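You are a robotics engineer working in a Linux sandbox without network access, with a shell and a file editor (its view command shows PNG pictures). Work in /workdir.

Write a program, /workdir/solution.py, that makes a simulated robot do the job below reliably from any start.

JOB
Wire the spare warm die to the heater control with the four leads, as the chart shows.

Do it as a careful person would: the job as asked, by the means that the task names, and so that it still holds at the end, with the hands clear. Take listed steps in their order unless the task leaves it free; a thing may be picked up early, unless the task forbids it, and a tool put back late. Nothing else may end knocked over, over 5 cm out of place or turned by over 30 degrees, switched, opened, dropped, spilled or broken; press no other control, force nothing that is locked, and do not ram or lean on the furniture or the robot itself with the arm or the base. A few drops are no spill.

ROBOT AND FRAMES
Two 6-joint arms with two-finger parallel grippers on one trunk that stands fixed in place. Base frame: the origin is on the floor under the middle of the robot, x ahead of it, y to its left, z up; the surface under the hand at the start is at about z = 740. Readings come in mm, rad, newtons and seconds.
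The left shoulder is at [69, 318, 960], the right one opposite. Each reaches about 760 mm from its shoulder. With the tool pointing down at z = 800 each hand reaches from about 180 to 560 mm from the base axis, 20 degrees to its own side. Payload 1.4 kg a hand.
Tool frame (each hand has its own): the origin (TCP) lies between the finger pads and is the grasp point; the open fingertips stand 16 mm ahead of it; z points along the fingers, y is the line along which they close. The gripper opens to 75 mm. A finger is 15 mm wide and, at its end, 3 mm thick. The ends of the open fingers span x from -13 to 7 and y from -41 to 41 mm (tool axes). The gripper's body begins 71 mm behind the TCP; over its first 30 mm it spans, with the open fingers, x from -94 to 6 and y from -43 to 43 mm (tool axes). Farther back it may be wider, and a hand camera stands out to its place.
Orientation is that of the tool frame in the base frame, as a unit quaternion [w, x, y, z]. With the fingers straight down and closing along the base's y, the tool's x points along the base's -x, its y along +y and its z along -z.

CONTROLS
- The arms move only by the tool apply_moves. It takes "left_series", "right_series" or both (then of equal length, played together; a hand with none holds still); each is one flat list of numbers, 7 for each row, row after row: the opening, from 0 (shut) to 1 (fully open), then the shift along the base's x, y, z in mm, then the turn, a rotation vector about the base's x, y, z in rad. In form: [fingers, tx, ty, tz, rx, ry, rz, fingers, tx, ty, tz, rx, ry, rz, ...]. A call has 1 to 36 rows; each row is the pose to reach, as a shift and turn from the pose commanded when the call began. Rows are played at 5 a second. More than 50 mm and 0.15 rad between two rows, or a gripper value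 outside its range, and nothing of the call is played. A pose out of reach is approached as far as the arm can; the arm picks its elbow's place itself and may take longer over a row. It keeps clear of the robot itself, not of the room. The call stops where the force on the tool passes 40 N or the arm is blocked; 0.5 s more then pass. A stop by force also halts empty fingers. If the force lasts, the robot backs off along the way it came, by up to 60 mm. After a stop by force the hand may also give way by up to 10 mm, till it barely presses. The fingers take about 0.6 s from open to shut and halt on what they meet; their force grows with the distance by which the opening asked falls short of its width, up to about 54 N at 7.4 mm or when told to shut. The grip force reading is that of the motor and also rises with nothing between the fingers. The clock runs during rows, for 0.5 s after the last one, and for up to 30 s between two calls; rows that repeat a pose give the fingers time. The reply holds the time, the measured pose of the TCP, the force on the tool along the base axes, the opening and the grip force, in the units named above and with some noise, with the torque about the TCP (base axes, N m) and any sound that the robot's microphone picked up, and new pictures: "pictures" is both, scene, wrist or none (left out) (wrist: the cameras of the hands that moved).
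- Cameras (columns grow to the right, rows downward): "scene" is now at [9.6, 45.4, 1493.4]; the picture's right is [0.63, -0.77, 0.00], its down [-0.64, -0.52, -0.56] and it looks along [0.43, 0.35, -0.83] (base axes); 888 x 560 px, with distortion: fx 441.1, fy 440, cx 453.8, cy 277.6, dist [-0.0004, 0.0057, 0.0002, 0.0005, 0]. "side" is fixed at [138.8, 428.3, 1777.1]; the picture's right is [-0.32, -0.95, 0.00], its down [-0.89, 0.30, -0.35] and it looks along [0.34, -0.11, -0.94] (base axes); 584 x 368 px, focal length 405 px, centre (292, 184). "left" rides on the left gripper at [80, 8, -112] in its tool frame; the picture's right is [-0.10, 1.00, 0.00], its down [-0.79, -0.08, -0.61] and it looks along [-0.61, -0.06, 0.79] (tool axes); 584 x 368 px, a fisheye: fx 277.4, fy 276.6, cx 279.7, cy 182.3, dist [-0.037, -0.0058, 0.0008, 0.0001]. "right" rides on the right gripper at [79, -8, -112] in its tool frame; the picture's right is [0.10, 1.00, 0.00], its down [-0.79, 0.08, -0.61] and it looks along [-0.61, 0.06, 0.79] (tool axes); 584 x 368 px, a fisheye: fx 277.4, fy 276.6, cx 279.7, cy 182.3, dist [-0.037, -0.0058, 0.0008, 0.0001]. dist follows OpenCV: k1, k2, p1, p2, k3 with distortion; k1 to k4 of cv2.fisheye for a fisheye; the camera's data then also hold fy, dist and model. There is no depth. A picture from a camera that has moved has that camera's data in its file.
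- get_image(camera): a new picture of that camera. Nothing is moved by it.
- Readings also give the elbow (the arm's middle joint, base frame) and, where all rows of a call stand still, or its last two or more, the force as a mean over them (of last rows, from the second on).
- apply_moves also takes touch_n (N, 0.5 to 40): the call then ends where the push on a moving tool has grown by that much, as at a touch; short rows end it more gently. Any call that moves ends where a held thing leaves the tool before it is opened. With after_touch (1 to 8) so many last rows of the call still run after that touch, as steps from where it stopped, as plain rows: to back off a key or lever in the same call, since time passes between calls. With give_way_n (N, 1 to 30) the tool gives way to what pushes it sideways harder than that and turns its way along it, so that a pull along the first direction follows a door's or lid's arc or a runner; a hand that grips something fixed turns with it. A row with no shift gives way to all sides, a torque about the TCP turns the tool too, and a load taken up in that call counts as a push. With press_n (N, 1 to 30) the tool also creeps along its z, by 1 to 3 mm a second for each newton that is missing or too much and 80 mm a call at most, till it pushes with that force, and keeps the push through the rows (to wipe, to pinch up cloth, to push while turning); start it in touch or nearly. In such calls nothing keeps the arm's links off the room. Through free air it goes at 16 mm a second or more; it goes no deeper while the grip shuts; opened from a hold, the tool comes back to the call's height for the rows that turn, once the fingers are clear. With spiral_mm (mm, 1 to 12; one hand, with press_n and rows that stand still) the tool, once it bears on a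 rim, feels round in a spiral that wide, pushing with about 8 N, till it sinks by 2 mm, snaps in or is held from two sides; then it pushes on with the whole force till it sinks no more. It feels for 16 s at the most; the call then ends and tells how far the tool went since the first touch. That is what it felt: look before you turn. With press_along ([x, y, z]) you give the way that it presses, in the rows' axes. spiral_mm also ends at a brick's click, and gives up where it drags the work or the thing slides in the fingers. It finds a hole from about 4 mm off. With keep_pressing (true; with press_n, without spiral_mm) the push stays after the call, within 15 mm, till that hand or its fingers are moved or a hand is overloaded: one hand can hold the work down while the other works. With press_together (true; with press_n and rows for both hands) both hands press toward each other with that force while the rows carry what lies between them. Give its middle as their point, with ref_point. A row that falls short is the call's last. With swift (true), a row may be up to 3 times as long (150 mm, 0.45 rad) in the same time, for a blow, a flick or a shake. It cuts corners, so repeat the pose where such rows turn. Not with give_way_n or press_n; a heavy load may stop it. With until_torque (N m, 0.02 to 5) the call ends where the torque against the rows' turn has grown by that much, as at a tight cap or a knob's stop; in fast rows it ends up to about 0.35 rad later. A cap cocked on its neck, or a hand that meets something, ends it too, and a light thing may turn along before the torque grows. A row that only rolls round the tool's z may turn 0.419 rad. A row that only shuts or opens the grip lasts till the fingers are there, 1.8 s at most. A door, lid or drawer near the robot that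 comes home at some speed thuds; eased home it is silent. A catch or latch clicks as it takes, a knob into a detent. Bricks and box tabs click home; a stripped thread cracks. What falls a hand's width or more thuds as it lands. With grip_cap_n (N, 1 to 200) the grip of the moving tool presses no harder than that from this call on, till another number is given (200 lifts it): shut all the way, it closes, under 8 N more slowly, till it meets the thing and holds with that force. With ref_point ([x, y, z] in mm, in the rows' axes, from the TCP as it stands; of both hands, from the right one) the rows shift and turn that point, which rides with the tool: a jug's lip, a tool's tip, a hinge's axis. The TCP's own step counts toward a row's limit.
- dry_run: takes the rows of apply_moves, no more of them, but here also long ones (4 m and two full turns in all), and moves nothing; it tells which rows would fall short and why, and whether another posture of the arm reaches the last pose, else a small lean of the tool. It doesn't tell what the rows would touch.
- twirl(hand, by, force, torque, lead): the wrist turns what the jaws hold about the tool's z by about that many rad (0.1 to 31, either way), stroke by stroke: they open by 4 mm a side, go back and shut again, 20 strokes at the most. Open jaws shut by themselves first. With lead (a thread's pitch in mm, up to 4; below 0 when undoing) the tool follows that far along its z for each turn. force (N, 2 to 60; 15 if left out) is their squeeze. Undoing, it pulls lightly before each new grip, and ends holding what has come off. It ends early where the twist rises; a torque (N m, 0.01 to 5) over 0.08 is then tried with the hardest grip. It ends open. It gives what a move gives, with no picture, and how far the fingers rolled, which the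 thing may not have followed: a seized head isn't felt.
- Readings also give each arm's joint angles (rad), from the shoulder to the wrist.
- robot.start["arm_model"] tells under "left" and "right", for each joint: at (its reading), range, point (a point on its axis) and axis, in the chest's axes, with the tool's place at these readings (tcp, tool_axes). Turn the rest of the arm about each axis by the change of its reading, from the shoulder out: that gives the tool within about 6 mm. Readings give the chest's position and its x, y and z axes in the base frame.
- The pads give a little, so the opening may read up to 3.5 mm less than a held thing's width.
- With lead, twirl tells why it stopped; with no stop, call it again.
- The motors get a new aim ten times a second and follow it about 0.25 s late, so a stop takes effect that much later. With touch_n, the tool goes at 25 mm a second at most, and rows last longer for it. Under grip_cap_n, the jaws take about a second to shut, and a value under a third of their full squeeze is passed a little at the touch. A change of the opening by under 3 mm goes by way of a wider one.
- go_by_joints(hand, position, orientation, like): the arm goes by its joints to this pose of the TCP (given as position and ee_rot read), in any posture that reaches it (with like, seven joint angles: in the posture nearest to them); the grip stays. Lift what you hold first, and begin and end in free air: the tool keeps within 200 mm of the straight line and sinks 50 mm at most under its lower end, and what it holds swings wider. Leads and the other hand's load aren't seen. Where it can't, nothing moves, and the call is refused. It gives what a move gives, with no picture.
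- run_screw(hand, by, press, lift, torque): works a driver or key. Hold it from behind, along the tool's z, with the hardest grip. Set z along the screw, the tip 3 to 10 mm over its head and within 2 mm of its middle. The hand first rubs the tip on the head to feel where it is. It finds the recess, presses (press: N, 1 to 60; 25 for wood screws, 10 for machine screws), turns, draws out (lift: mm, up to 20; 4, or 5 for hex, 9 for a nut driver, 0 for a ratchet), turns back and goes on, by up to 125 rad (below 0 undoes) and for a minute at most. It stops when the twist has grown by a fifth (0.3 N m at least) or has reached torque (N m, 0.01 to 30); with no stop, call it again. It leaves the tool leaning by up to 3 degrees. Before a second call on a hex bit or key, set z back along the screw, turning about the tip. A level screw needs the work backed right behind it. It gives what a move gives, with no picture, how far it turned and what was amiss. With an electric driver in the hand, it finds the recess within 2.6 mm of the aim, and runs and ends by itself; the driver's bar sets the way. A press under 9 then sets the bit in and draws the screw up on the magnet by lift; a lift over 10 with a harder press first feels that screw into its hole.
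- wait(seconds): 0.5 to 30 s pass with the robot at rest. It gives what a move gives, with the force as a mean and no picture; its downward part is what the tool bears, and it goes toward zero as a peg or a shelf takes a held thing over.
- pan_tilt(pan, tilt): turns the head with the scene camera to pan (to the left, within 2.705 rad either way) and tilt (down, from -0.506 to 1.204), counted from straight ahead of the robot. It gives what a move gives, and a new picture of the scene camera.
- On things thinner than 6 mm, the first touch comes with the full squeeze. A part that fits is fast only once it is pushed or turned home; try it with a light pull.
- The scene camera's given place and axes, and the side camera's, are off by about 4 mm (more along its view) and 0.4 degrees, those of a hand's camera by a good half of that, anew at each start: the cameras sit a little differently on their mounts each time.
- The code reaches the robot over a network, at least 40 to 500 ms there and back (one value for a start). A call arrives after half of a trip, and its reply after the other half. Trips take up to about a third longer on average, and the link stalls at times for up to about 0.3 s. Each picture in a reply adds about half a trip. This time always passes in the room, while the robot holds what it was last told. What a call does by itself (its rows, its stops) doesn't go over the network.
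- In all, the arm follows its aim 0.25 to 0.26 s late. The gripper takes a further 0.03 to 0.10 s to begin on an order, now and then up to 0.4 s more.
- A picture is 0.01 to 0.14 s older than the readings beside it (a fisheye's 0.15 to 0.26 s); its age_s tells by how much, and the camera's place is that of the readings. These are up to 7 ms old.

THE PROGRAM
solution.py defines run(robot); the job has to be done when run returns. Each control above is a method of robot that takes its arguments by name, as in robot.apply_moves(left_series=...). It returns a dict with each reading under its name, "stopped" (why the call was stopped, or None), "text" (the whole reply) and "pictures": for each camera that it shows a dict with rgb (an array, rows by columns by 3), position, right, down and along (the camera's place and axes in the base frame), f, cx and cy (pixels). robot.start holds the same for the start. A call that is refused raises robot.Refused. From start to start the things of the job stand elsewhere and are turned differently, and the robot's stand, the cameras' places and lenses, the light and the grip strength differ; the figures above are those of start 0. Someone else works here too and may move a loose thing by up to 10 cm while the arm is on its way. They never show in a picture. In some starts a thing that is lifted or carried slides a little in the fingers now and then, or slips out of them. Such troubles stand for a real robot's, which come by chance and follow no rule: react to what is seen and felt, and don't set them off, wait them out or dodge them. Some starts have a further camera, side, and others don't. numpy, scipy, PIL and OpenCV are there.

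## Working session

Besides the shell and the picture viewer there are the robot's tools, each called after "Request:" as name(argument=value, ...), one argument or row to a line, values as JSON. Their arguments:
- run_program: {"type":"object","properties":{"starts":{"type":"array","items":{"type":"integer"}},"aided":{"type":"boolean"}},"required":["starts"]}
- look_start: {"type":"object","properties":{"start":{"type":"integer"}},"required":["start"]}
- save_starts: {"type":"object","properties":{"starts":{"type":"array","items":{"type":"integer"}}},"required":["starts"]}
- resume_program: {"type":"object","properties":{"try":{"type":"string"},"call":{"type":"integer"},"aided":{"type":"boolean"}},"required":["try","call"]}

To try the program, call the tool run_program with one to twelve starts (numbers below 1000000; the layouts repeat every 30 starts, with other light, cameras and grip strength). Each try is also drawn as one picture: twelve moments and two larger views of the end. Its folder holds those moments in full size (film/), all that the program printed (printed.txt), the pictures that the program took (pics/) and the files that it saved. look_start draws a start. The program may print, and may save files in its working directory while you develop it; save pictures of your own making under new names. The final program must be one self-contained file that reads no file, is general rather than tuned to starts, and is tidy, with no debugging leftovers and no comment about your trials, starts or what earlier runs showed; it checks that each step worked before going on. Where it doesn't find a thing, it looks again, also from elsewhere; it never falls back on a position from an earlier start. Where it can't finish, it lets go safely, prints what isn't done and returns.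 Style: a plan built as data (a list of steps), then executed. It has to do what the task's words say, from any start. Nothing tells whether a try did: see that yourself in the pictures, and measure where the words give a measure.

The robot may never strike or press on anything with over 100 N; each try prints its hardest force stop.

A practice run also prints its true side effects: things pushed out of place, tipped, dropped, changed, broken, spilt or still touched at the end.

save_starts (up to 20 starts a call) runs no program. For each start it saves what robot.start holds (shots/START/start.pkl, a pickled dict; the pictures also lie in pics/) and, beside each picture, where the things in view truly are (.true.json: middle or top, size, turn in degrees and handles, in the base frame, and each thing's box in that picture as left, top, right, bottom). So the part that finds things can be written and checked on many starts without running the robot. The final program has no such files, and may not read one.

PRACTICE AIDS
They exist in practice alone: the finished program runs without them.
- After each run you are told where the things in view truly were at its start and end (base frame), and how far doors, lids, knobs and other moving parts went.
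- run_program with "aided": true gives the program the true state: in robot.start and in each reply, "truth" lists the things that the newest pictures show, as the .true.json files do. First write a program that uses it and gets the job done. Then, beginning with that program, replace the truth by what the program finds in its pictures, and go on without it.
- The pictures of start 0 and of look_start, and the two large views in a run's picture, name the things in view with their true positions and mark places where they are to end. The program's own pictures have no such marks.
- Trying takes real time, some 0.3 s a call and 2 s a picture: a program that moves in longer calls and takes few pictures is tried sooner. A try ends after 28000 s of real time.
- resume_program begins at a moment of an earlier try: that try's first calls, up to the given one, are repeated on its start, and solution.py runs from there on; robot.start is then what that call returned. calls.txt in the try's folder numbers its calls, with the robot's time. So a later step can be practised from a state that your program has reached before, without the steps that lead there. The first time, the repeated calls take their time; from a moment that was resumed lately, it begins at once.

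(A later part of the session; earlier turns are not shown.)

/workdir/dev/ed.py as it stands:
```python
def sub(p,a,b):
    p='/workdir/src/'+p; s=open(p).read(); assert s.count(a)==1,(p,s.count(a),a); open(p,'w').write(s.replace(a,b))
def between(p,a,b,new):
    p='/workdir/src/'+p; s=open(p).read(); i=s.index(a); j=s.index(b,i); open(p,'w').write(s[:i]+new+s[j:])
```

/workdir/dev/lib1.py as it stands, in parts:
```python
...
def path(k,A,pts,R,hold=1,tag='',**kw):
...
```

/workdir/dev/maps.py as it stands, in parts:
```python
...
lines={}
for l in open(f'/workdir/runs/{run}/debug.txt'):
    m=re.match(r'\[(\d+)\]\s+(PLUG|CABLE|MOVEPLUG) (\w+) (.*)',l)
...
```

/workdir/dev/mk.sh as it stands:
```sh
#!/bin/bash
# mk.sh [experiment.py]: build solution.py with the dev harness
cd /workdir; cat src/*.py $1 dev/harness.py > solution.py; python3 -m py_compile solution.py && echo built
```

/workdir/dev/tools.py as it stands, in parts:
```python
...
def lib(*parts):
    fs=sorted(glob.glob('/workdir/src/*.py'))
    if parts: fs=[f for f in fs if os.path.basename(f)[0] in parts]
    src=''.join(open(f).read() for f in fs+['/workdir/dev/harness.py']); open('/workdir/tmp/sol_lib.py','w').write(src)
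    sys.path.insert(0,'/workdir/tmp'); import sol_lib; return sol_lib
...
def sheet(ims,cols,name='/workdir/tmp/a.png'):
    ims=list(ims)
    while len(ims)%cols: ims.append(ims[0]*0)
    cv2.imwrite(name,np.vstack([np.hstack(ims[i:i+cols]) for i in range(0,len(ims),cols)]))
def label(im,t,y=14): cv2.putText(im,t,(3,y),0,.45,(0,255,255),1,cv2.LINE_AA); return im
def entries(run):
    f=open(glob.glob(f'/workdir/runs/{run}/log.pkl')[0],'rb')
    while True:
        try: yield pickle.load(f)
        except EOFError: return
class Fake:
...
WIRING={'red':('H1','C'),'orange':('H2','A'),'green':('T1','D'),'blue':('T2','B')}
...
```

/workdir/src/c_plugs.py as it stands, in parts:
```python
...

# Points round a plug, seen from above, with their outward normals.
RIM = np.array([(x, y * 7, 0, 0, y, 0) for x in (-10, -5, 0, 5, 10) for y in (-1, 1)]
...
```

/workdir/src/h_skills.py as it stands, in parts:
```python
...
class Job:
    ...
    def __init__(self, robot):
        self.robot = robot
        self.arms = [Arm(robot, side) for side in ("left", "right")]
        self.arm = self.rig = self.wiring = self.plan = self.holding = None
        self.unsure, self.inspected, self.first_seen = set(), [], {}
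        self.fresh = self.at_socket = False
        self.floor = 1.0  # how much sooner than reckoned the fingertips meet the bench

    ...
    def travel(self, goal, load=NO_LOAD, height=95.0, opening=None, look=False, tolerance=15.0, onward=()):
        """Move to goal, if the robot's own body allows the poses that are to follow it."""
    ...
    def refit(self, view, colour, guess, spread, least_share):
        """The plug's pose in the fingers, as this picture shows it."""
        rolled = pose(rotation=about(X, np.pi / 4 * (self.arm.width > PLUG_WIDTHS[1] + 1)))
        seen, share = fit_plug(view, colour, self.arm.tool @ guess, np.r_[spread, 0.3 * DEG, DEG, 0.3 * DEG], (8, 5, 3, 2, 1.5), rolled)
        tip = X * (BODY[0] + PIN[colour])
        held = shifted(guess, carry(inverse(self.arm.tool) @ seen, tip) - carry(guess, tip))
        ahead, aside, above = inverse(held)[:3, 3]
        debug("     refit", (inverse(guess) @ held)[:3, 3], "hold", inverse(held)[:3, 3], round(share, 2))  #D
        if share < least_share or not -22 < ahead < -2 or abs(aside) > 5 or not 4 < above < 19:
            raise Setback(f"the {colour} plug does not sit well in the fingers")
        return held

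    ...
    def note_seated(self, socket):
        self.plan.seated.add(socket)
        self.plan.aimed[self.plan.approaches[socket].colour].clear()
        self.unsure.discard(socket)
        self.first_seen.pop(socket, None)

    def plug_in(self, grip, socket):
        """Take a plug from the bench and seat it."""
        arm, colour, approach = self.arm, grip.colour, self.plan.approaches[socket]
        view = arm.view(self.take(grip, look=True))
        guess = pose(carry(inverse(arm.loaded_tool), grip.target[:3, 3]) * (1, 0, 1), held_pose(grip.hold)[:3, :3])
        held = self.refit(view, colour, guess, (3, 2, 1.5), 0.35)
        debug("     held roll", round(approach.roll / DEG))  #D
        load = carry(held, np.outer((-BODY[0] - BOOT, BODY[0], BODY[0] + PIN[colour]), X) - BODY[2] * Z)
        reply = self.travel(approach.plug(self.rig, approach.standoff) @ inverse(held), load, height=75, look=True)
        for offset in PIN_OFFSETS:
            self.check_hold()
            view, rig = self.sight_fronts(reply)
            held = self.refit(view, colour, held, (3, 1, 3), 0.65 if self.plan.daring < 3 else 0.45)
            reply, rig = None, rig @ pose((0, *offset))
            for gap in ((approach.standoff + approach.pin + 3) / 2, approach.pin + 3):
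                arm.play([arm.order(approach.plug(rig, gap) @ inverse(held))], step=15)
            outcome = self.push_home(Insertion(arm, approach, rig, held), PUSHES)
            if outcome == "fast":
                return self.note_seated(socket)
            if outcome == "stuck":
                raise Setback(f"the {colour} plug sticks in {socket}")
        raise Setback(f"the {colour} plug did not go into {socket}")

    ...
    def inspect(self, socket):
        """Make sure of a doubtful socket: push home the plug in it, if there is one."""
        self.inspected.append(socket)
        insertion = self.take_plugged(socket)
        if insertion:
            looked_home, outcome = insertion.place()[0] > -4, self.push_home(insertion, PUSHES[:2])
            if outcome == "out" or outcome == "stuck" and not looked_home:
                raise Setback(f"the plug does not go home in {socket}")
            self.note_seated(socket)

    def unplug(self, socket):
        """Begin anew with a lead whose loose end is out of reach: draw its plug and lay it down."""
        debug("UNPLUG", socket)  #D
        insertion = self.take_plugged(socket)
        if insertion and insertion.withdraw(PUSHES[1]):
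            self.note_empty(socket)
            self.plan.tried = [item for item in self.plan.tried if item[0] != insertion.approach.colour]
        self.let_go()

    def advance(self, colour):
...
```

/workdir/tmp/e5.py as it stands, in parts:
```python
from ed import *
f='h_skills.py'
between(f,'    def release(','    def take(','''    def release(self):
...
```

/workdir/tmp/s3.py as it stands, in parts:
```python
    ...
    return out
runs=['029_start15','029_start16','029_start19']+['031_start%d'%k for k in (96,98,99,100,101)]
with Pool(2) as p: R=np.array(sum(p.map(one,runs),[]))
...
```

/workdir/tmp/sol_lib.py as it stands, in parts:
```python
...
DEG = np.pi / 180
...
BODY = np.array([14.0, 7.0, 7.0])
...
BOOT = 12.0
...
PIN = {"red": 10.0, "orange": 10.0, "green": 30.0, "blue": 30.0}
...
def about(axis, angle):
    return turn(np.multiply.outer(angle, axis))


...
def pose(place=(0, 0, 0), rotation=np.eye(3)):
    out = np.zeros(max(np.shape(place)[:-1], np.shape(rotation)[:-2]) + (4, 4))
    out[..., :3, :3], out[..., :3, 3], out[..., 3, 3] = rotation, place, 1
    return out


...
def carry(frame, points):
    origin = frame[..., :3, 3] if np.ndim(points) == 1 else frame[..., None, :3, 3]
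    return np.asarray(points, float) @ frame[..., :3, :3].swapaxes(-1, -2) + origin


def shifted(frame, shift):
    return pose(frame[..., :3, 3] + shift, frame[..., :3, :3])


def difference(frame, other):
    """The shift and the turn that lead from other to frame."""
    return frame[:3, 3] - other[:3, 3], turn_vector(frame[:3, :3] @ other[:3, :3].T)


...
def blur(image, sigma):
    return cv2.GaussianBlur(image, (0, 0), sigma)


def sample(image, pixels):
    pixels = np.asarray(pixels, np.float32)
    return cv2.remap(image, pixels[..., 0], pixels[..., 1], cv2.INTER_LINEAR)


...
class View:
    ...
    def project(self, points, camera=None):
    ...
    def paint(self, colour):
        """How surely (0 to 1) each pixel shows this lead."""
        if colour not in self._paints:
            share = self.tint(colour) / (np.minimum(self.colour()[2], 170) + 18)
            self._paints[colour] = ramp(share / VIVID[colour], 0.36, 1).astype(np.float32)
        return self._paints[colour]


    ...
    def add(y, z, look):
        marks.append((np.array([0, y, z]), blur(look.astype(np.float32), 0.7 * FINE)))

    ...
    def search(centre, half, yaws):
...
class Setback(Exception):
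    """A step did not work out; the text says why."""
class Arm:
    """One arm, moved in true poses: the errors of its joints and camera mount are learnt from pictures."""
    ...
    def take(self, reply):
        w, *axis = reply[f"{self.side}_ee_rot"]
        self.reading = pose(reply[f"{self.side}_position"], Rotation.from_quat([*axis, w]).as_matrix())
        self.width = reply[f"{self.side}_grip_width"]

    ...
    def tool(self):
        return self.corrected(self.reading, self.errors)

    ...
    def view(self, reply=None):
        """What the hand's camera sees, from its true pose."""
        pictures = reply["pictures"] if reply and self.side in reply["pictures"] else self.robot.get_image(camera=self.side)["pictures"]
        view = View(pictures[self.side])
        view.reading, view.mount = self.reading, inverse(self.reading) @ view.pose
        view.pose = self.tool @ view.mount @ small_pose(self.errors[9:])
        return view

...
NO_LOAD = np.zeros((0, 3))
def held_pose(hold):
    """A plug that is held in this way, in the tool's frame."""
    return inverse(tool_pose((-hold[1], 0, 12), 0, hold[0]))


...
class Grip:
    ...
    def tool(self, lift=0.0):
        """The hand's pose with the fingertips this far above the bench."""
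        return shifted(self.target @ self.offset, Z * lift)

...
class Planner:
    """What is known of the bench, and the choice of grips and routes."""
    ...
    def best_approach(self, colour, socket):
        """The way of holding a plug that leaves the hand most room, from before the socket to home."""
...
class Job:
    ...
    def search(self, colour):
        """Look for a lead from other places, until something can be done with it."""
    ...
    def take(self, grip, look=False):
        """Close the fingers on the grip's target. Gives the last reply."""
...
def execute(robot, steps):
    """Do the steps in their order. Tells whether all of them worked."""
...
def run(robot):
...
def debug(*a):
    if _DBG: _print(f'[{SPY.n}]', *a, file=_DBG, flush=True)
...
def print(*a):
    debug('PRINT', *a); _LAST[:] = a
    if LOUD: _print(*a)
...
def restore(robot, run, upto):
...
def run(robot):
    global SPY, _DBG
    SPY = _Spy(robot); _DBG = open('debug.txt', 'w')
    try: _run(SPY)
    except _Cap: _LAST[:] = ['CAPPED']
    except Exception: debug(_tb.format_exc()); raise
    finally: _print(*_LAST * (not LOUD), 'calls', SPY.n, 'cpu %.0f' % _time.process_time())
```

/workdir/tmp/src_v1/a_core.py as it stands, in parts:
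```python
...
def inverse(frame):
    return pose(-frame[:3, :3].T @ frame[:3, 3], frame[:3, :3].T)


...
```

View /workdir/tmp/b.png

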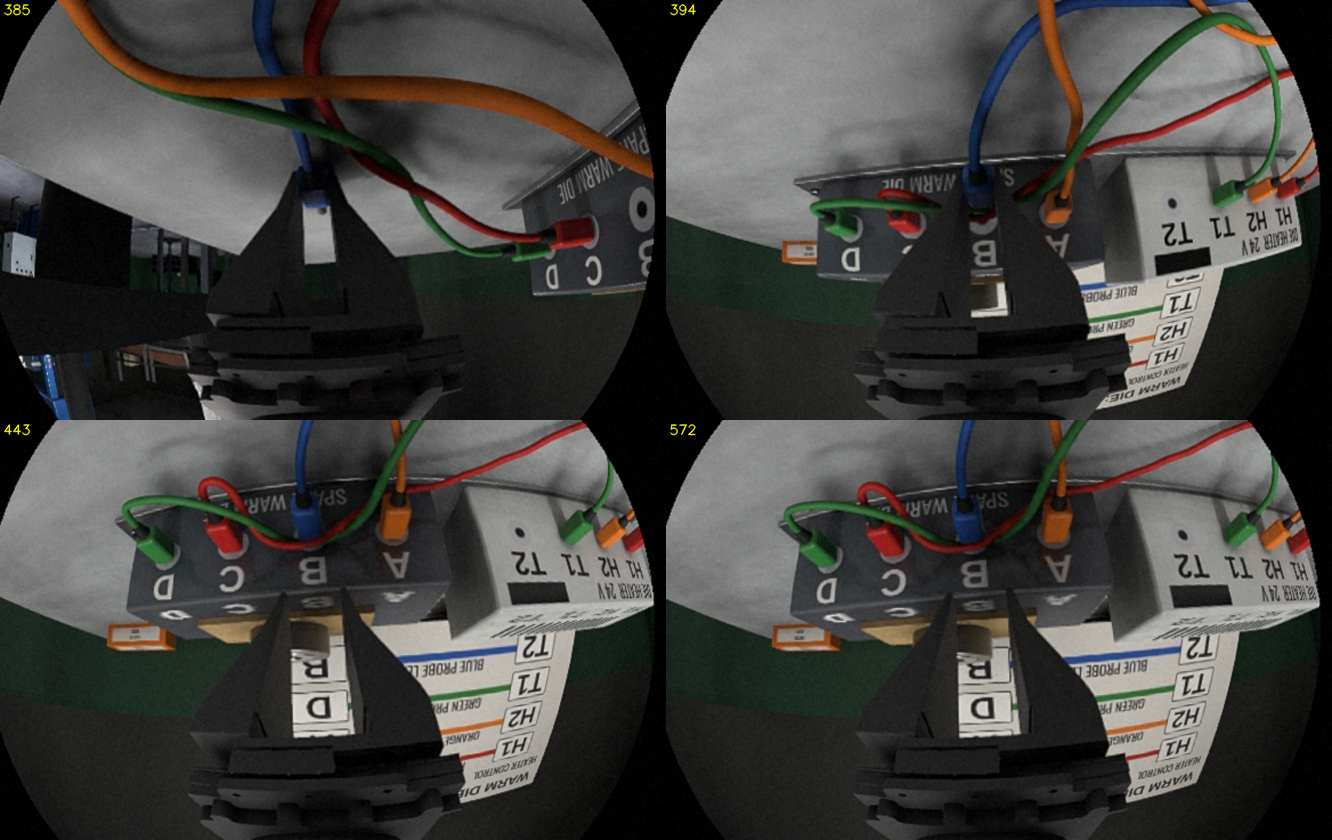

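View /workdir/tmp/a.png

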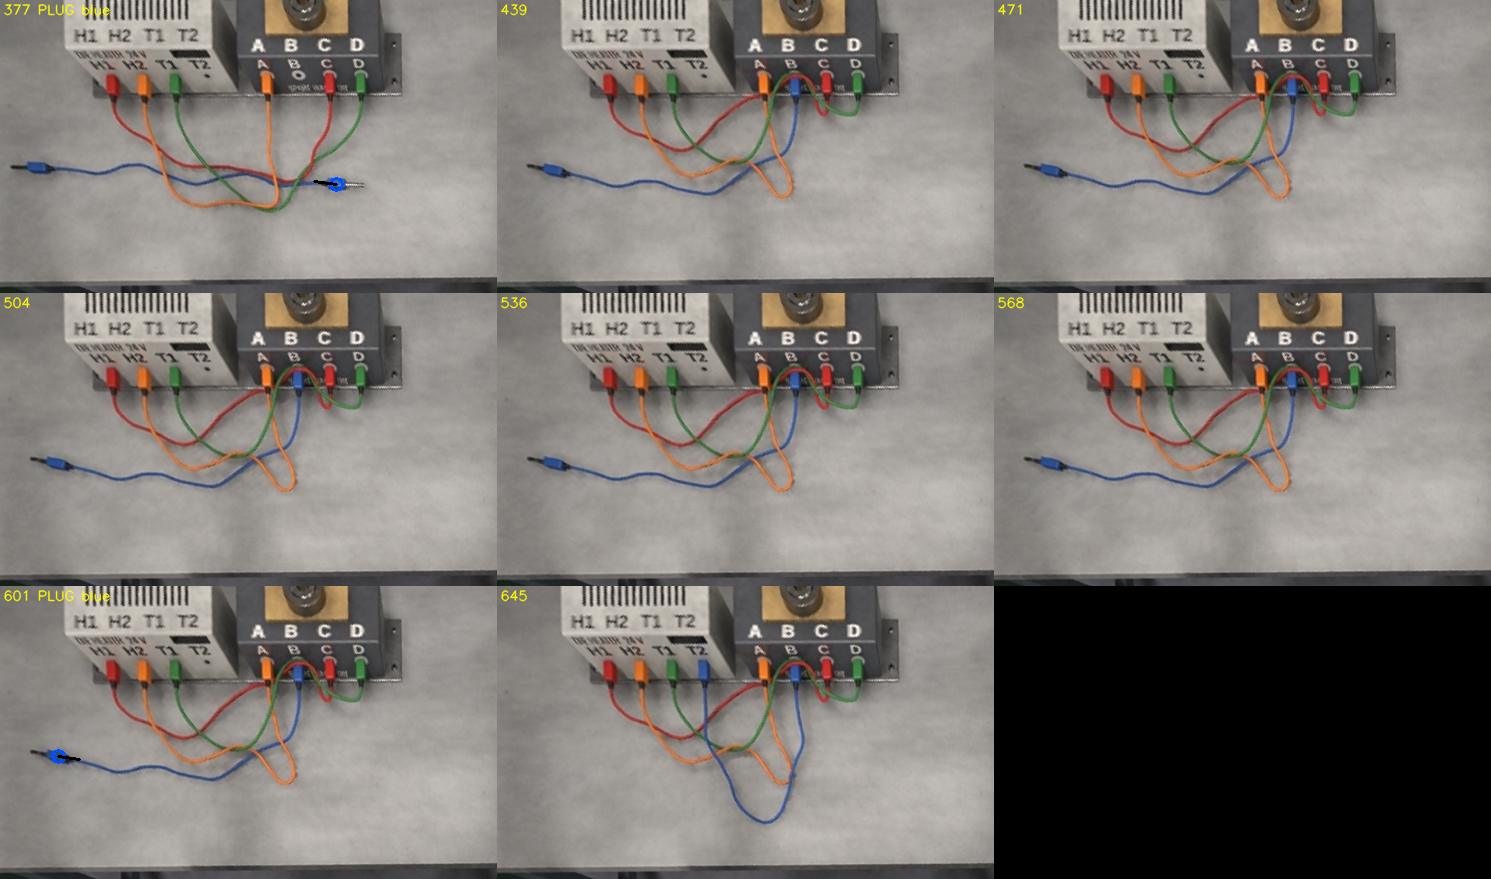

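```bash
cd /workdir; awk -F'[][]' '$2>=588 && $2<=602' runs/033_start97/debug.txt | grep -v "trail\|fits\|gap [^B]" | cut -c1-150; python3 - <<'E'
import sys; sys.path.insert(0,'/workdir/dev')
from tools import *
for n,t,d in entries('033_start97'):
    if t=='apply_moves' and 386<=n<=397:
        r=d[1]; print(n,len(d[0]['left_series'])//7,r['left_position'],[(x['centre'],) for x in r.get('truth',[]) if x['name']=='blue plug'])
E
```

```text
[588]       push 9 [-4.2  1.7 -1.9] [0. 0.] ([531.0, 236.0, 785.0], 90)
[589]       push 12 [-4.2  1.3 -1.8] [0. 0.] ([531.0, 236.0, 785.0], 90)
[590]    !! stopped stopped in row 5 (left hand): the arm was blocked; the commanded pose is now the measured one
[590]       push 15 [-4.5  0.9 -1.7] [0. 0.] ([531.0, 236.0, 785.0], 89)
[591]    !! stopped stopped in row 20 (left hand): the arm was blocked; the commanded pose is now the measured one
[591]    .. heard: snap
[591]       push 18 [-4.6  0.  -2.4] [0. 0.] ([531.0, 236.0, 785.0], 91)
[592]    !! stopped stopped in row 17 (left hand): the arm was blocked; the commanded pose is now the measured one
[592]       push 15 [-4.1  0.7 -2.2] [0. 0.] ([531.0, 236.0, 785.0], 91)
[593]       push 0 [-3.8  0.6 -1.8] [0. 0.] ([531.0, 236.0, 784.0], 91)
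[601] survey {'red': (0, 29), 'orange': (0, 54), 'green': (0, 33), 'blue': (1, 43)}
[601] gap B 11.0 1.2 1.01
[601]   PLUG blue [-125.  306.   82.] -> T2 style 37 0 0  (0.0, 0.0)
387 3 [387.2, 205.2, 806.9] [([421.0, 673.0, 747.0],), ([389.0, 184.0, 794.0],)]
388 3 [397.6, 219.1, 801.7] [([422.0, 678.0, 747.0],), ([404.0, 199.0, 787.0],)]
389 3 [409.9, 227.8, 798.3] [([422.0, 678.0, 747.0],), ([421.0, 211.0, 783.0],)]
390 3 [421.2, 232.9, 796.1] [([422.0, 678.0, 747.0],), ([437.0, 221.0, 781.0],)]
391 3 [434.3, 235.9, 796.8] [([422.0, 677.0, 747.0],), ([453.0, 230.0, 782.0],)]
392 3 [453.3, 239.2, 802.8] [([421.0, 665.0, 747.0],), ([474.0, 237.0, 790.0],)]
393 4 [463.8, 237.3, 790.9] [([420.0, 658.0, 747.0],), ([485.0, 239.0, 780.0],)]
394 3 [469.0, 238.7, 792.9] [([420.0, 657.0, 747.0],), ([491.0, 240.0, 783.0],)]
395 2 [471.9, 237.6, 791.0] [([420.0, 656.0, 747.0],), ([494.0, 239.0, 781.0],)]
396 2 [479.9, 236.2, 793.9] [([420.0, 653.0, 747.0],), ([502.0, 238.0, 784.0],)]
397 2 [483.7, 236.6, 795.2] [([419.0, 651.0, 747.0],), ([505.0, 237.0, 785.0],)]
```

```bash
cd /workdir; cat > tmp/s4.py <<'E'
import sys,re; sys.path.insert(0,'/workdir/dev')
from tools import *
from multiprocessing import Pool
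S=lib(); DEG=S.DEG
def one(run):
    want={}; c=None; k=0
    for l in open(f'/workdir/runs/{run}/debug.txt'):
        m=re.search(r'\]\s+PLUG (\w+) .*-> (\w+) ',l)
        if m: c,so=m.groups(); k=0
        m=re.match(r'\[(\d+)\]\s+refit .* hold \[(.*)\]',l)
        if m:
            k+=1
            if k>1: want[int(m.group(1))]=c,so,np.array(m.group(2).split(),float)
    out=[]; ap={}
    for n,tag,d in entries(run):
        if tag=='start': arm=S.Arm(Fake(d),'left')
        if tag=='survey':
            rig,arm.errors=d[:2]
        if tag in('apply_moves',): arm.take(d[1])
        if n in want and tag in('apply_moves','get_image'):
            c,so,h=want[n]
            if so not in ap: ap[so]=S.Planner(arm,rig,WIRING).best_approach(c,so)
            R=S.inverse(S.held_pose(ap[so].hold)); R[:3,3]=h; plug=arm.tool@S.inverse(R)
            v=arm.view(d[1])
            pts=S.carry(plug,[(x,y,4) for x in np.arange(15,15+S.PIN[c],1.) for y in(-2,0,2)])
            uv=v.project(pts)
            val=max(S.sample(S.blur(v.paint(o),1),uv[None]).reshape(-1,3).mean(axis=1).max() for o in S.PIN if o!=c)
            u,w=v.project(S.carry(plug,(14,0,0))); im=cv2.getRectSubPix(v.rgb,(80,80),(float(u),float(w)))[:,:,::-1]; im=cv2.resize((255*(im/255.)**.6).astype(np.uint8),None,fx=3,fy=3,interpolation=cv2.INTER_CUBIC)
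            for p in uv[[0,2,-3,-1]]: cv2.circle(im,tuple(((p-(u,w)+40)*3).astype(int)),1,(0,255,255),-1)
            out.append((round(float(val),2),run,n,c,label(im,f'{run[2:].replace("_start","/")} {n} {val:.2f}')))
    return out
runs=['029_start15','029_start16','029_start19']+[os.path.basename(p) for p in glob.glob('/workdir/runs/03[13]_*')]
with Pool(2) as p: R=sorted(sum(p.map(one,runs),[]),key=lambda r:-r[0])
print(len(R),[r[:4] for r in R[:12]]); sheet([r[4] for r in R[:18]],6)
E
time python3 tmp/s4.py
```

```text
129 [(0.98, '033_start97', 394, 'blue'), (0.18, '031_start97', 645, 'orange'), (0.14, '033_start100', 395, 'orange'), (0.1, '031_start97', 620, 'orange'), (0.08, '033_start107', 406, 'orange'), (0.07, '033_start97', 190, 'orange'), (0.06, '031_start100', 460, 'orange'), (0.05, '031_start101', 218, 'orange'), (0.04, '031_start98', 499, 'orange'), (0.04, '031_start100', 421, 'orange'), (0.04, '031_start96', 364, 'orange'), (0.03, '029_start15', 491, 'orange')]
real	0m5.546s
user	0m8.911s
sys	0m0.986s
```

View /workdir/tmp/a.png

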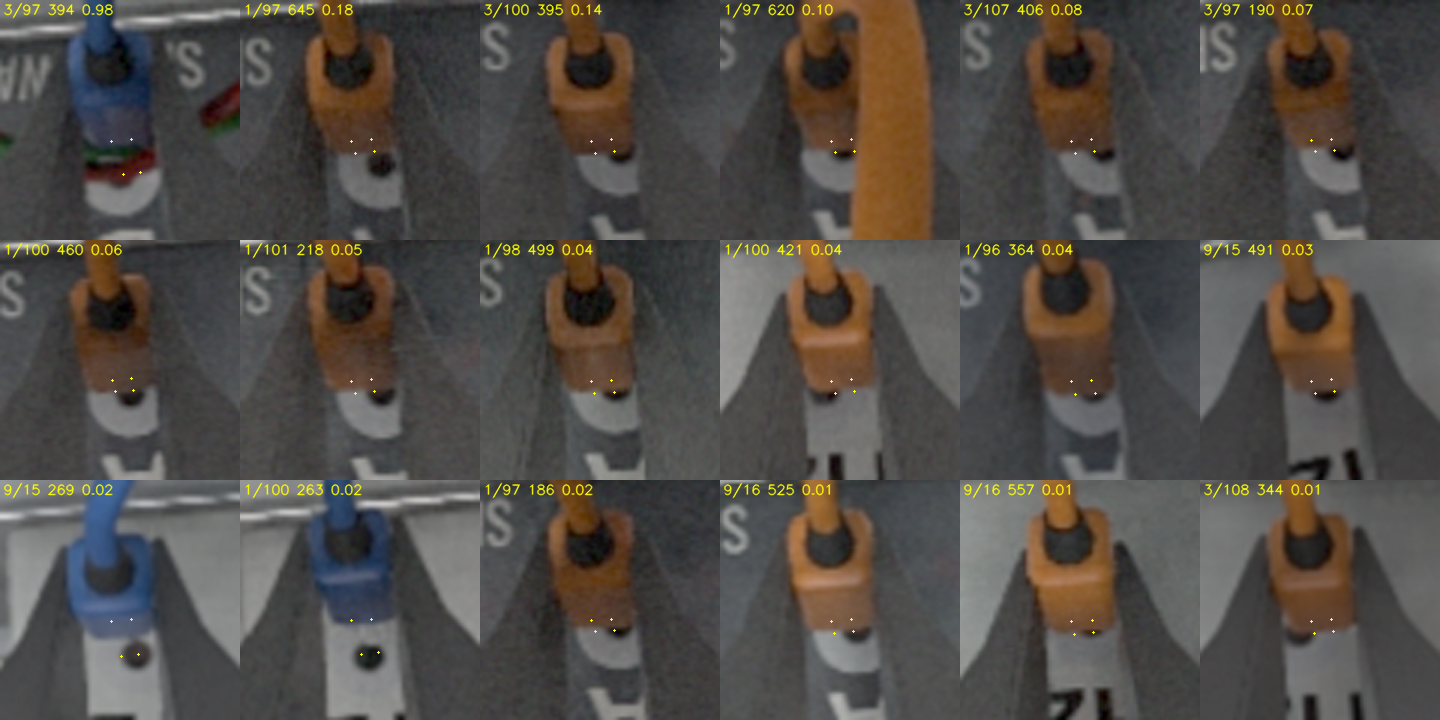

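```bash
cd /workdir; cat > tmp/e1.py <<'E'
from ed import *
sub('c_plugs.py','''# Points round a plug, seen''','''def pin_covered(view, colour, plug):
    """Whether the cable of another lead lies across the pin of a held plug."""
    pixels = view.project(carry(plug, [[(BODY[0] + run, aside, 4) for aside in (-2, 0, 2)] for run in np.arange(3, PIN[colour] + 3)]))
    return max(sample(blur(view.paint(other), 1), pixels).mean(axis=1).max() for other in PIN if other != colour) > 0.5


# Points round a plug, seen''')
f='h_skills.py'
sub(f,'''    def plug_in(self, grip, socket):''','''    def present(self, approach, held):
        """Carry the held plug over the hanging cables to its socket, and tip off any that stays on its pin. Gives the last reply."""
        arm, plug = self.arm, approach.plug(self.rig, approach.standoff)
        load = carry(held, np.outer((-BODY[0] - BOOT, BODY[0], BODY[0] + approach.pin), X) - BODY[2] * Z)
        height = 125 if self.plan.seated.difference(self.wiring[approach.colour]) else 75
        for tipped in (35, 55, None):
            reply = self.travel(plug @ inverse(held), load, height, look=True)
            if not pin_covered(arm.view(reply), approach.colour, arm.tool @ held):
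                return reply
            debug("COVERED")  #D
            if tipped:
                height = 140
                self.travel(shifted(plug, 90 * Z) @ pose(rotation=about(Y, tipped * DEG)) @ inverse(held), load, height, tolerance=40)
        raise Setback(f"another cable stays on the {approach.colour} plug")

    def plug_in(self, grip, socket):''')
sub(f,'''        load = carry(held, np.outer((-BODY[0] - BOOT, BODY[0], BODY[0] + PIN[colour]), X) - BODY[2] * Z)
        reply = self.travel(approach.plug(self.rig, approach.standoff) @ inverse(held), load, height=75, look=True)
''','''        reply = self.present(approach, held)
''')
sub(f,'''            if outcome == "out" or outcome == "stuck" and not looked_home:
                raise Setback(f"the plug does not go home in {socket}")
            self.note_seated(socket)
''','''            if outcome == "fast" or outcome == "stuck" and looked_home:
                return self.note_seated(socket)
            if outcome == "stuck":
                self.unplug(socket)
            raise Setback(f"the plug does not go home in {socket}")
''')
sub(f,'''        """Begin anew with a lead whose loose end is out of reach: draw its plug and lay it down."""''','''        """Draw a plug and lay it down, to begin anew with it."""''')
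sub(f,'''            self.plan.tried = [item for item in self.plan.tried if item[0] != insertion.approach.colour]
''','''            self.plan.tried = [item for item in self.plan.tried if item[0] != insertion.approach.colour]
            self.inspected = [other for other in self.inspected if other != socket]
''')
E
PYTHONPATH=dev python3 tmp/e1.py; dev/mk.sh; grep -B1 -h "does not sit" runs/03[13]*/debug.txt | grep refit; awk -F'[][]' '$2>=33 && $2<=84' runs/033_start104/debug.txt | grep -v "trail\|push" | cut -c1-120; python3 tmp/q4.py 033_start104 38 43 62 81
```

```text
built
[100]      refit [-1.1  0.5 -1.3] hold [-13.8  -0.3  11.3] 0.63
[363]      refit [1.4 0.1 0.9] hold [-16.4  -0.1  10.4] 0.32
[147]      refit [-17.   -0.4   2.7] hold [ 8.6  0.4 11.8] 0.98
[569]      refit [-0.4 -1.3  1.9] hold [-12.    1.3  11. ] 0.27
[620]      refit [-4.3  1.1  1.4] hold [-12.5  -0.6   8.5] 0.56
[306]      refit [-3.  -0.3 -0.1] hold [-8.4  0.5  9.7] 0.62
[197]      refit [-5.5  0.2  0.7] hold [ 0.5 -0.   9.7] 1.0
[43]      refit [ 0.6 -0.2 -0.6] hold [-12.2   0.5   9.5] 0.58
[62]      refit [-1.9  0.1  0.6] hold [-10.9   0.5  10.2] 0.64
[33] survey {'red': (2, 46), 'orange': (2, 49), 'green': (2, 46), 'blue': (2, 47)}
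[33]   PLUG green [ -9. 336.  81.] -> T1 style 37 0 -12  (0.14, 0.0)
[36]      fits [0.96, 0.9, 0.98]
[36]      plug seen [ 1.7 -1.2 -1.9] 5 1.23 0.96
[37]      fits [0.95, 0.95, 0.98]
[37]      plug seen [-0.1  0.4 -1.7] 1 1.09 0.95
[39]      down [-1.2  1.   1.2]
[40]      shut 13.3
[40]      refit [-0.9 -0.3  1.9] hold [-11.6   0.3   8.9] 0.78
[40]      held roll 0
[43]      refit [ 0.6 -0.2 -0.6] hold [-12.2   0.5   9.5] 0.58
[43] PRINT Setback: the green plug does not sit well in the fingers
[53] survey {'red': (2, 41), 'orange': (2, 44), 'green': (2, 45), 'blue': (2, 38)}
[53]   PLUG green [-110.  244.   27.] -> T1 style 37 0 0  (0.0, 0.0)
[56]      fits [1.0, 1.0, 0.95]
[56]      plug seen [ 3.3 -1.6 -0.7] 2 1.26 1.0
[57]      fits [1.0, 1.0, 0.95]
[57]      plug seen [ 0.4  0.8 -0.8] 1 1.21 1.0
[59]      down [-2.3  0.2  2.3]
[60]      shut 12.9
[60]      refit [-0.1 -0.6  0.9] hold [-12.8   0.6  10.8] 0.9
[60]      held roll 0
[62]      refit [-1.9  0.1  0.6] hold [-10.9   0.5  10.2] 0.64
[62] PRINT Setback: the green plug does not sit well in the fingers
[72] survey {'red': (2, 44), 'orange': (2, 44), 'green': (2, 43), 'blue': (2, 45)}
[72]   PLUG green [-132.   61.   -0.] -> T1 style 37 0 0  (0.0, 0.0)
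[75]      fits [0.98, 0.98, 0.93]
[75]      plug seen [ 1.4 -0.8  0.9] -3 1.25 0.98
[76]      fits [1.0, 0.98, 0.98]
[76]      plug seen [1.3 0.8 0.4] 1 1.14 1.0
[78]      down [-2.1 -1.7  2.2]
[79]      shut 12.9
[79]      refit [-2.6 -0.8  1.7] hold [-10.6   0.8  10. ] 0.85
[79]      held roll 0
[81]      refit [0.1 0.3 0.6] hold [-10.7   0.4   9.5] 0.68
```

View /workdir/tmp/a.png

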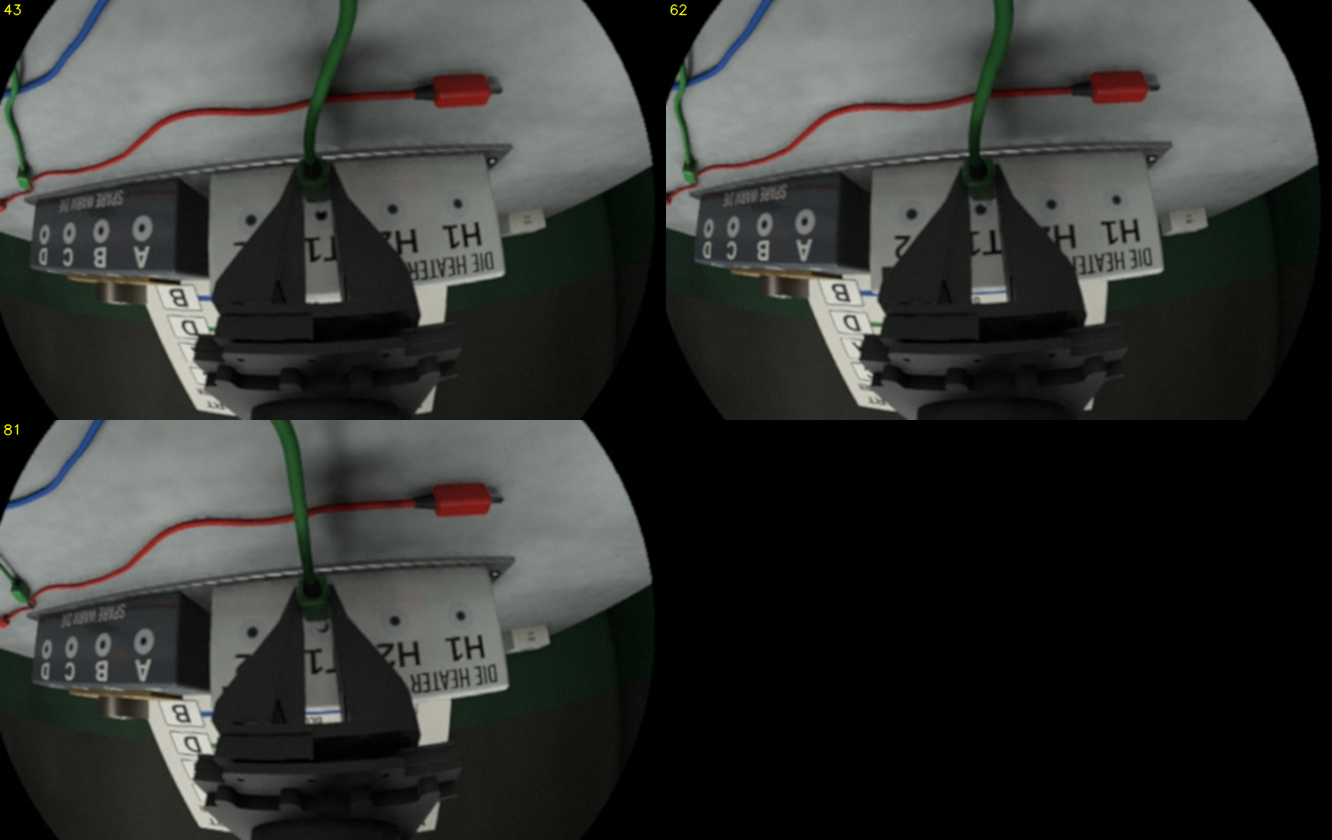

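```bash
cd /workdir; python3 - <<'E'
import sys,re; sys.path.insert(0,'/workdir/dev')
from tools import *
for p in sorted(glob.glob('/workdir/runs/02[6-9]_*')+glob.glob('/workdir/runs/03[0-3]_*')):
    run=os.path.basename(p); want={}; k=0
    for l in open(p+'/debug.txt'):
        m=re.search(r'\]\s+PLUG (\w+) .*-> (\w+) ',l)
        if m: c,so=m.groups(); k=0
        m=re.match(r'\[(\d+)\]\s+refit .* (\S+)$',l)
        if m:
            k+=1
            if k>1: want[int(m.group(1))]=c,float(m.group(2))
    tr=None
    for n,t,d in entries(run):
        if t=='apply_moves':
            pos=d[1]['left_position']
        if t in('apply_moves','get_image') and d[1].get('truth'): tr=d[1]['truth']
        if n in want and t in('apply_moves','get_image') and tr:
            T=[x for x in tr if x['name']==want[n][0]+' plug']
            if T:
                x=min(T,key=lambda x:np.linalg.norm(np.array(x['centre'])-pos))
                if want[n][1]<.72 or abs(x['tilt']-90)>5: print(run,n,want[n],x['tilt'])
E
```

```text
026_start3 71 ('green', 0.95) 79
029_start15 269 ('blue', 0.95) 83
029_start16 488 ('red', 0.88) 83
029_start16 697 ('blue', 0.88) 82
030_start25 157 ('red', 0.88) 81
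030_start25 258 ('red', 0.58) 70
031_start100 100 ('green', 0.63) 91
031_start100 460 ('orange', 0.71) 91
031_start100 611 ('green', 0.47) 83
031_start100 622 ('green', 0.55) 83
031_start96 364 ('orange', 0.7) 96
031_start97 620 ('orange', 0.56) 92
031_start98 201 ('green', 0.67) 92
031_start98 306 ('green', 0.62) 91
031_start98 332 ('green', 0.69) 89
033_start104 43 ('green', 0.58) 92
033_start104 62 ('green', 0.64) 89
033_start104 81 ('green', 0.68) 90
```

```bash
cd /workdir; cat > tmp/e1.py <<'E'
from ed import *
f='h_skills.py'
sub(f,"0.65 if self.plan.daring < 3 else 0.45)","0.45 if colour in self.faint else 0.65)")
sub(f,'''            raise Setback(f"the {colour} plug does not sit well''','''            self.faint.add(colour)
            raise Setback(f"the {colour} plug does not sit well''')
sub(f,'''        self.fresh = self.at_socket = False
''','''        self.faint = set()  # the colours whose plugs may show badly in the fingers
        self.fresh = self.at_socket = False
''')
E
PYTHONPATH=dev python3 tmp/e1.py; cat > dev/x5.py <<'E'
LOUD = False; CAP = 200
def run(robot):
    job = restore(robot, '033_start97', 377)
    job.plan.tried = []
    execute(robot, [("blue", job.connect, ("blue", 1.6))] + [("let go", job.let_go, ()), ("take the hand away", job.park, ())])
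    print(job.plan.seated, job.unsure)
E
dev/mk.sh dev/x5.py
```

```text
built
```

Request:
resume_program(
  try="033_start97",
  call=377,
  aided=true,
)

```text
start 97: the program ran to its end; ended at 814 s after 86 calls; force stops 0; side effects: none; picture: runs/034_start97/film.png
truly, at the start (base frame, mm): red lead middle [422.0, 266.0, 743.0]; red plug middle [440.0, 504.0, 747.0], turned 121.0 degrees; red plug middle [405.0, 26.0, 747.0], turned -141.0 degrees; orange lead middle [469.0, 165.0, 743.0]; orange plug middle [515.0, 400.0, 747.0], turned 104.0 degrees; orange plug middle [424.0, -71.0, 747.0], turned -140.0 degrees; green lead middle [509.0, 273.0, 744.0]; green plug middle [525.0, 521.0, 747.0], turned -96.0 degrees; green plug middle [478.0, 23.0, 747.0], turned 38.0 degrees; blue lead middle [407.0, 426.0, 743.0]; blue plug middle [421.0, 676.0, 747.0], turned 64.0 degrees; blue plug middle [390.0, 177.0, 747.0], turned -75.0 degrees
truly, at the end (base frame, mm): red lead middle [435.0, 346.0, 759.0]; red plug middle [525.0, 520.0, 785.0], turned 113.0 degrees; red plug middle [524.0, 188.0, 784.0], turned 162.0 degrees; orange lead middle [408.0, 370.0, 760.0]; orange plug middle [524.0, 473.0, 784.0], turned 119.0 degrees; orange plug middle [525.0, 284.0, 785.0], turned 148.0 degrees; green lead middle [420.0, 291.0, 762.0]; green plug middle [535.0, 424.0, 785.0], turned -94.0 degrees; green plug middle [534.0, 140.0, 785.0], turned 93.0 degrees; blue lead middle [400.0, 302.0, 761.0]; blue plug middle [535.0, 376.0, 785.0], turned -174.0 degrees; blue plug middle [535.0, 236.0, 785.0], turned 102.0 degrees
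{'D', 'T1', 'A', 'C', 'B', 'H2', 'T2', 'H1'} set() calls 86 cpu 6
```

```bash
cd /workdir; grep -c COVERED runs/034_start97/debug.txt; cat > dev/x5.py <<'E'
LOUD = False; CAP = 70
def run(robot):
    job = restore(robot, '033_start97', 377)
    job.plan.tried = []
    t = job.travel
    job.travel = lambda goal, load=NO_LOAD, height=95.0, **kw: t(goal, load, 75 if height == 125 else height, **kw)
    execute(robot, [("blue", job.connect, ("blue", 1.6))] + [("let go", job.let_go, ()), ("take the hand away", job.park, ())])
    print(job.plan.seated, job.unsure)
E
dev/mk.sh dev/x5.py
```

```text
0
built
```

Request:
resume_program(
  try="033_start97",
  call=377,
  aided=true,
)

```text
start 97: the program ran to its end; ended at 790 s after 71 calls; force stops 0; side effects: hl blue lead a is still touched; picture: runs/035_start97/film.png
truly, at the start (base frame, mm): red lead middle [422.0, 266.0, 743.0]; red plug middle [440.0, 504.0, 747.0], turned 121.0 degrees; red plug middle [405.0, 26.0, 747.0], turned -141.0 degrees; orange lead middle [469.0, 165.0, 743.0]; orange plug middle [515.0, 400.0, 747.0], turned 104.0 degrees; orange plug middle [424.0, -71.0, 747.0], turned -140.0 degrees; green lead middle [509.0, 273.0, 744.0]; green plug middle [525.0, 521.0, 747.0], turned -96.0 degrees; green plug middle [478.0, 23.0, 747.0], turned 38.0 degrees; blue lead middle [407.0, 426.0, 743.0]; blue plug middle [421.0, 676.0, 747.0], turned 64.0 degrees; blue plug middle [390.0, 177.0, 747.0], turned -75.0 degrees
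truly, at the end (base frame, mm): red lead middle [453.0, 352.0, 775.0]; red plug middle [525.0, 520.0, 785.0], turned 99.0 degrees; red plug middle [524.0, 188.0, 785.0], turned -101.0 degrees; orange lead middle [412.0, 365.0, 769.0]; orange plug middle [524.0, 472.0, 784.0], turned 111.0 degrees; orange plug middle [525.0, 284.0, 784.0], turned 166.0 degrees; green lead middle [438.0, 300.0, 781.0]; green plug middle [535.0, 424.0, 785.0], turned -94.0 degrees; green plug middle [534.0, 140.0, 785.0], turned 89.0 degrees; blue lead middle [392.0, 369.0, 773.0]; blue plug middle [428.0, 578.0, 826.0], turned 2.0 degrees; blue plug middle [534.0, 236.0, 785.0], turned -172.0 degrees; wiring chart middle [790.0, 361.0, 903.0], turned -91.0 degrees
CAPPED calls 71 cpu 4
```

```bash
cd /workdir; grep -v "fits\|gap \|approach" runs/035_start97/debug.txt | sed 's/stopped in row.*//' | cut -c1-150 | head -60
```

```text
[1] survey {'red': (0, 43), 'orange': (0, 52), 'green': (0, 44), 'blue': (2, 40)}
[1]   PLUG blue [-147. -142.  -92.] -> B style 37 0 0  (0.0, 0.0)
[5]      plug seen [-2.6 -2.4  2.2] -1 1.18 1.0
[6]      plug seen [ 0.1 -0.3  2.2] 0 1.01 1.0
[8]      down [-0.7 -1.5 -0.1]
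[9]      shut 12.9
[9]      refit [ 0.7 -0.8  0.2] hold [-12.9   0.8   9.4] 0.88
[9]      held roll 0
[15]      trail 13
[16]      trail 15
[18]    off [-7.3  0.4 -5.7]
[19] COVERED
[21]      trail 15
[32]      refit [-0.5  0.8  0.5] hold [-12.3  -0.    8.8] 0.8
[35]       push 0 [-31.5  -0.4  -0.5] [-0.2  0.6] ([503.0, 236.0, 783.0], 91)
[36]       push 0 [-30.2  -0.7  -0.3] [0.1 0.8] ([505.0, 236.0, 784.0], 91)
[37]       push 3 [-27.5   1.4   1.3] [0.5 1. ] ([507.0, 236.0, 785.0], 92)
[38]       push 3 [-23.8   1.2   0.4] [-0.4  0.2] ([511.0, 236.0, 784.0], 92)
[39]       push 3 [-20.    0.8   0.2] [-1.1  0. ] ([514.0, 236.0, 784.0], 92)
[40]       push 3 [-18.4   0.2   0.4] [-1.1  0. ] ([516.0, 236.0, 784.0], 91)
[41]       push 3 [-17.8   1.1  -0.1] [-1.1  0. ] ([516.0, 236.0, 784.0], 91)
[42]       push 6 [-15.    1.2  -0.1] [-1.1  0. ] ([520.0, 236.0, 784.0], 92)
[43]       push 6 [-12.7   1.4  -0.5] [-1.1  0. ] ([522.0, 236.0, 784.0], 92)
[44]       push 6 [-12.5   1.2  -0.5] [-1.1  0. ] ([522.0, 236.0, 784.0], 91)
[45]       push 9 [-10.8   1.5  -0.7] [-1.1  0. ] ([524.0, 236.0, 784.0], 91)
[46]       push 9 [-10.6   1.5  -0.7] [-1.1  0. ] ([524.0, 236.0, 784.0], 91)
[47]       push 12 [-9.4  1.6 -0.7] [-1.1  0. ] ([525.0, 236.0, 784.0], 91)
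[48]    !! stopped 
[48]       push 15 [-5.9  1.   0.2] [-1.1  0. ] ([528.0, 236.0, 784.0], 91)
[49]    !! stopped 
[49]       push 15 [-3.6  0.5  0.2] [-1.1  0. ] ([531.0, 236.0, 784.0], 91)
[50]    !! stopped 
[50]       push 15 [-1.5  1.   0. ] [-1.1  0. ] ([533.0, 236.0, 784.0], 91)
[51]    .. heard: snap
[51]       push 15 [-0.5  1.9 -1. ] [-1.1  0. ] ([534.0, 236.0, 784.0], 92)
[52]       push 15 [-0.5  1.9 -1. ] [-1.1  0. ] ([534.0, 236.0, 784.0], 92)
[53]       push 0 [ 0.1 -0.6  0.7] [-1.1  0. ] ([534.0, 236.0, 784.0], 92)
[61] survey {'red': (0, 39), 'orange': (0, 55), 'green': (0, 42), 'blue': (1, 44)}
[61]   PLUG blue [-131.  277.   76.] -> T2 style 37 0 0  (0.0, 0.0)
[64]      plug seen [-0.8 -2.4  3.2] -3 1.27 1.0
[65]      plug seen [-0.5  2.2  2.5] 0 1.08 1.0
[67]      down [-1.7  1.4  0.5]
[68]      shut 12.9
[68]      refit [2.4 0.1 2.3] hold [-15.6  -0.1   7.9] 0.92
[68]      held roll 0
```

```bash
cd /workdir; rm -rf tmp/src_v5; cp -r src tmp/src_v5; dev/mk.sh; grep -c "restore(robot, '0" solution.py
```

```text
built
0
```

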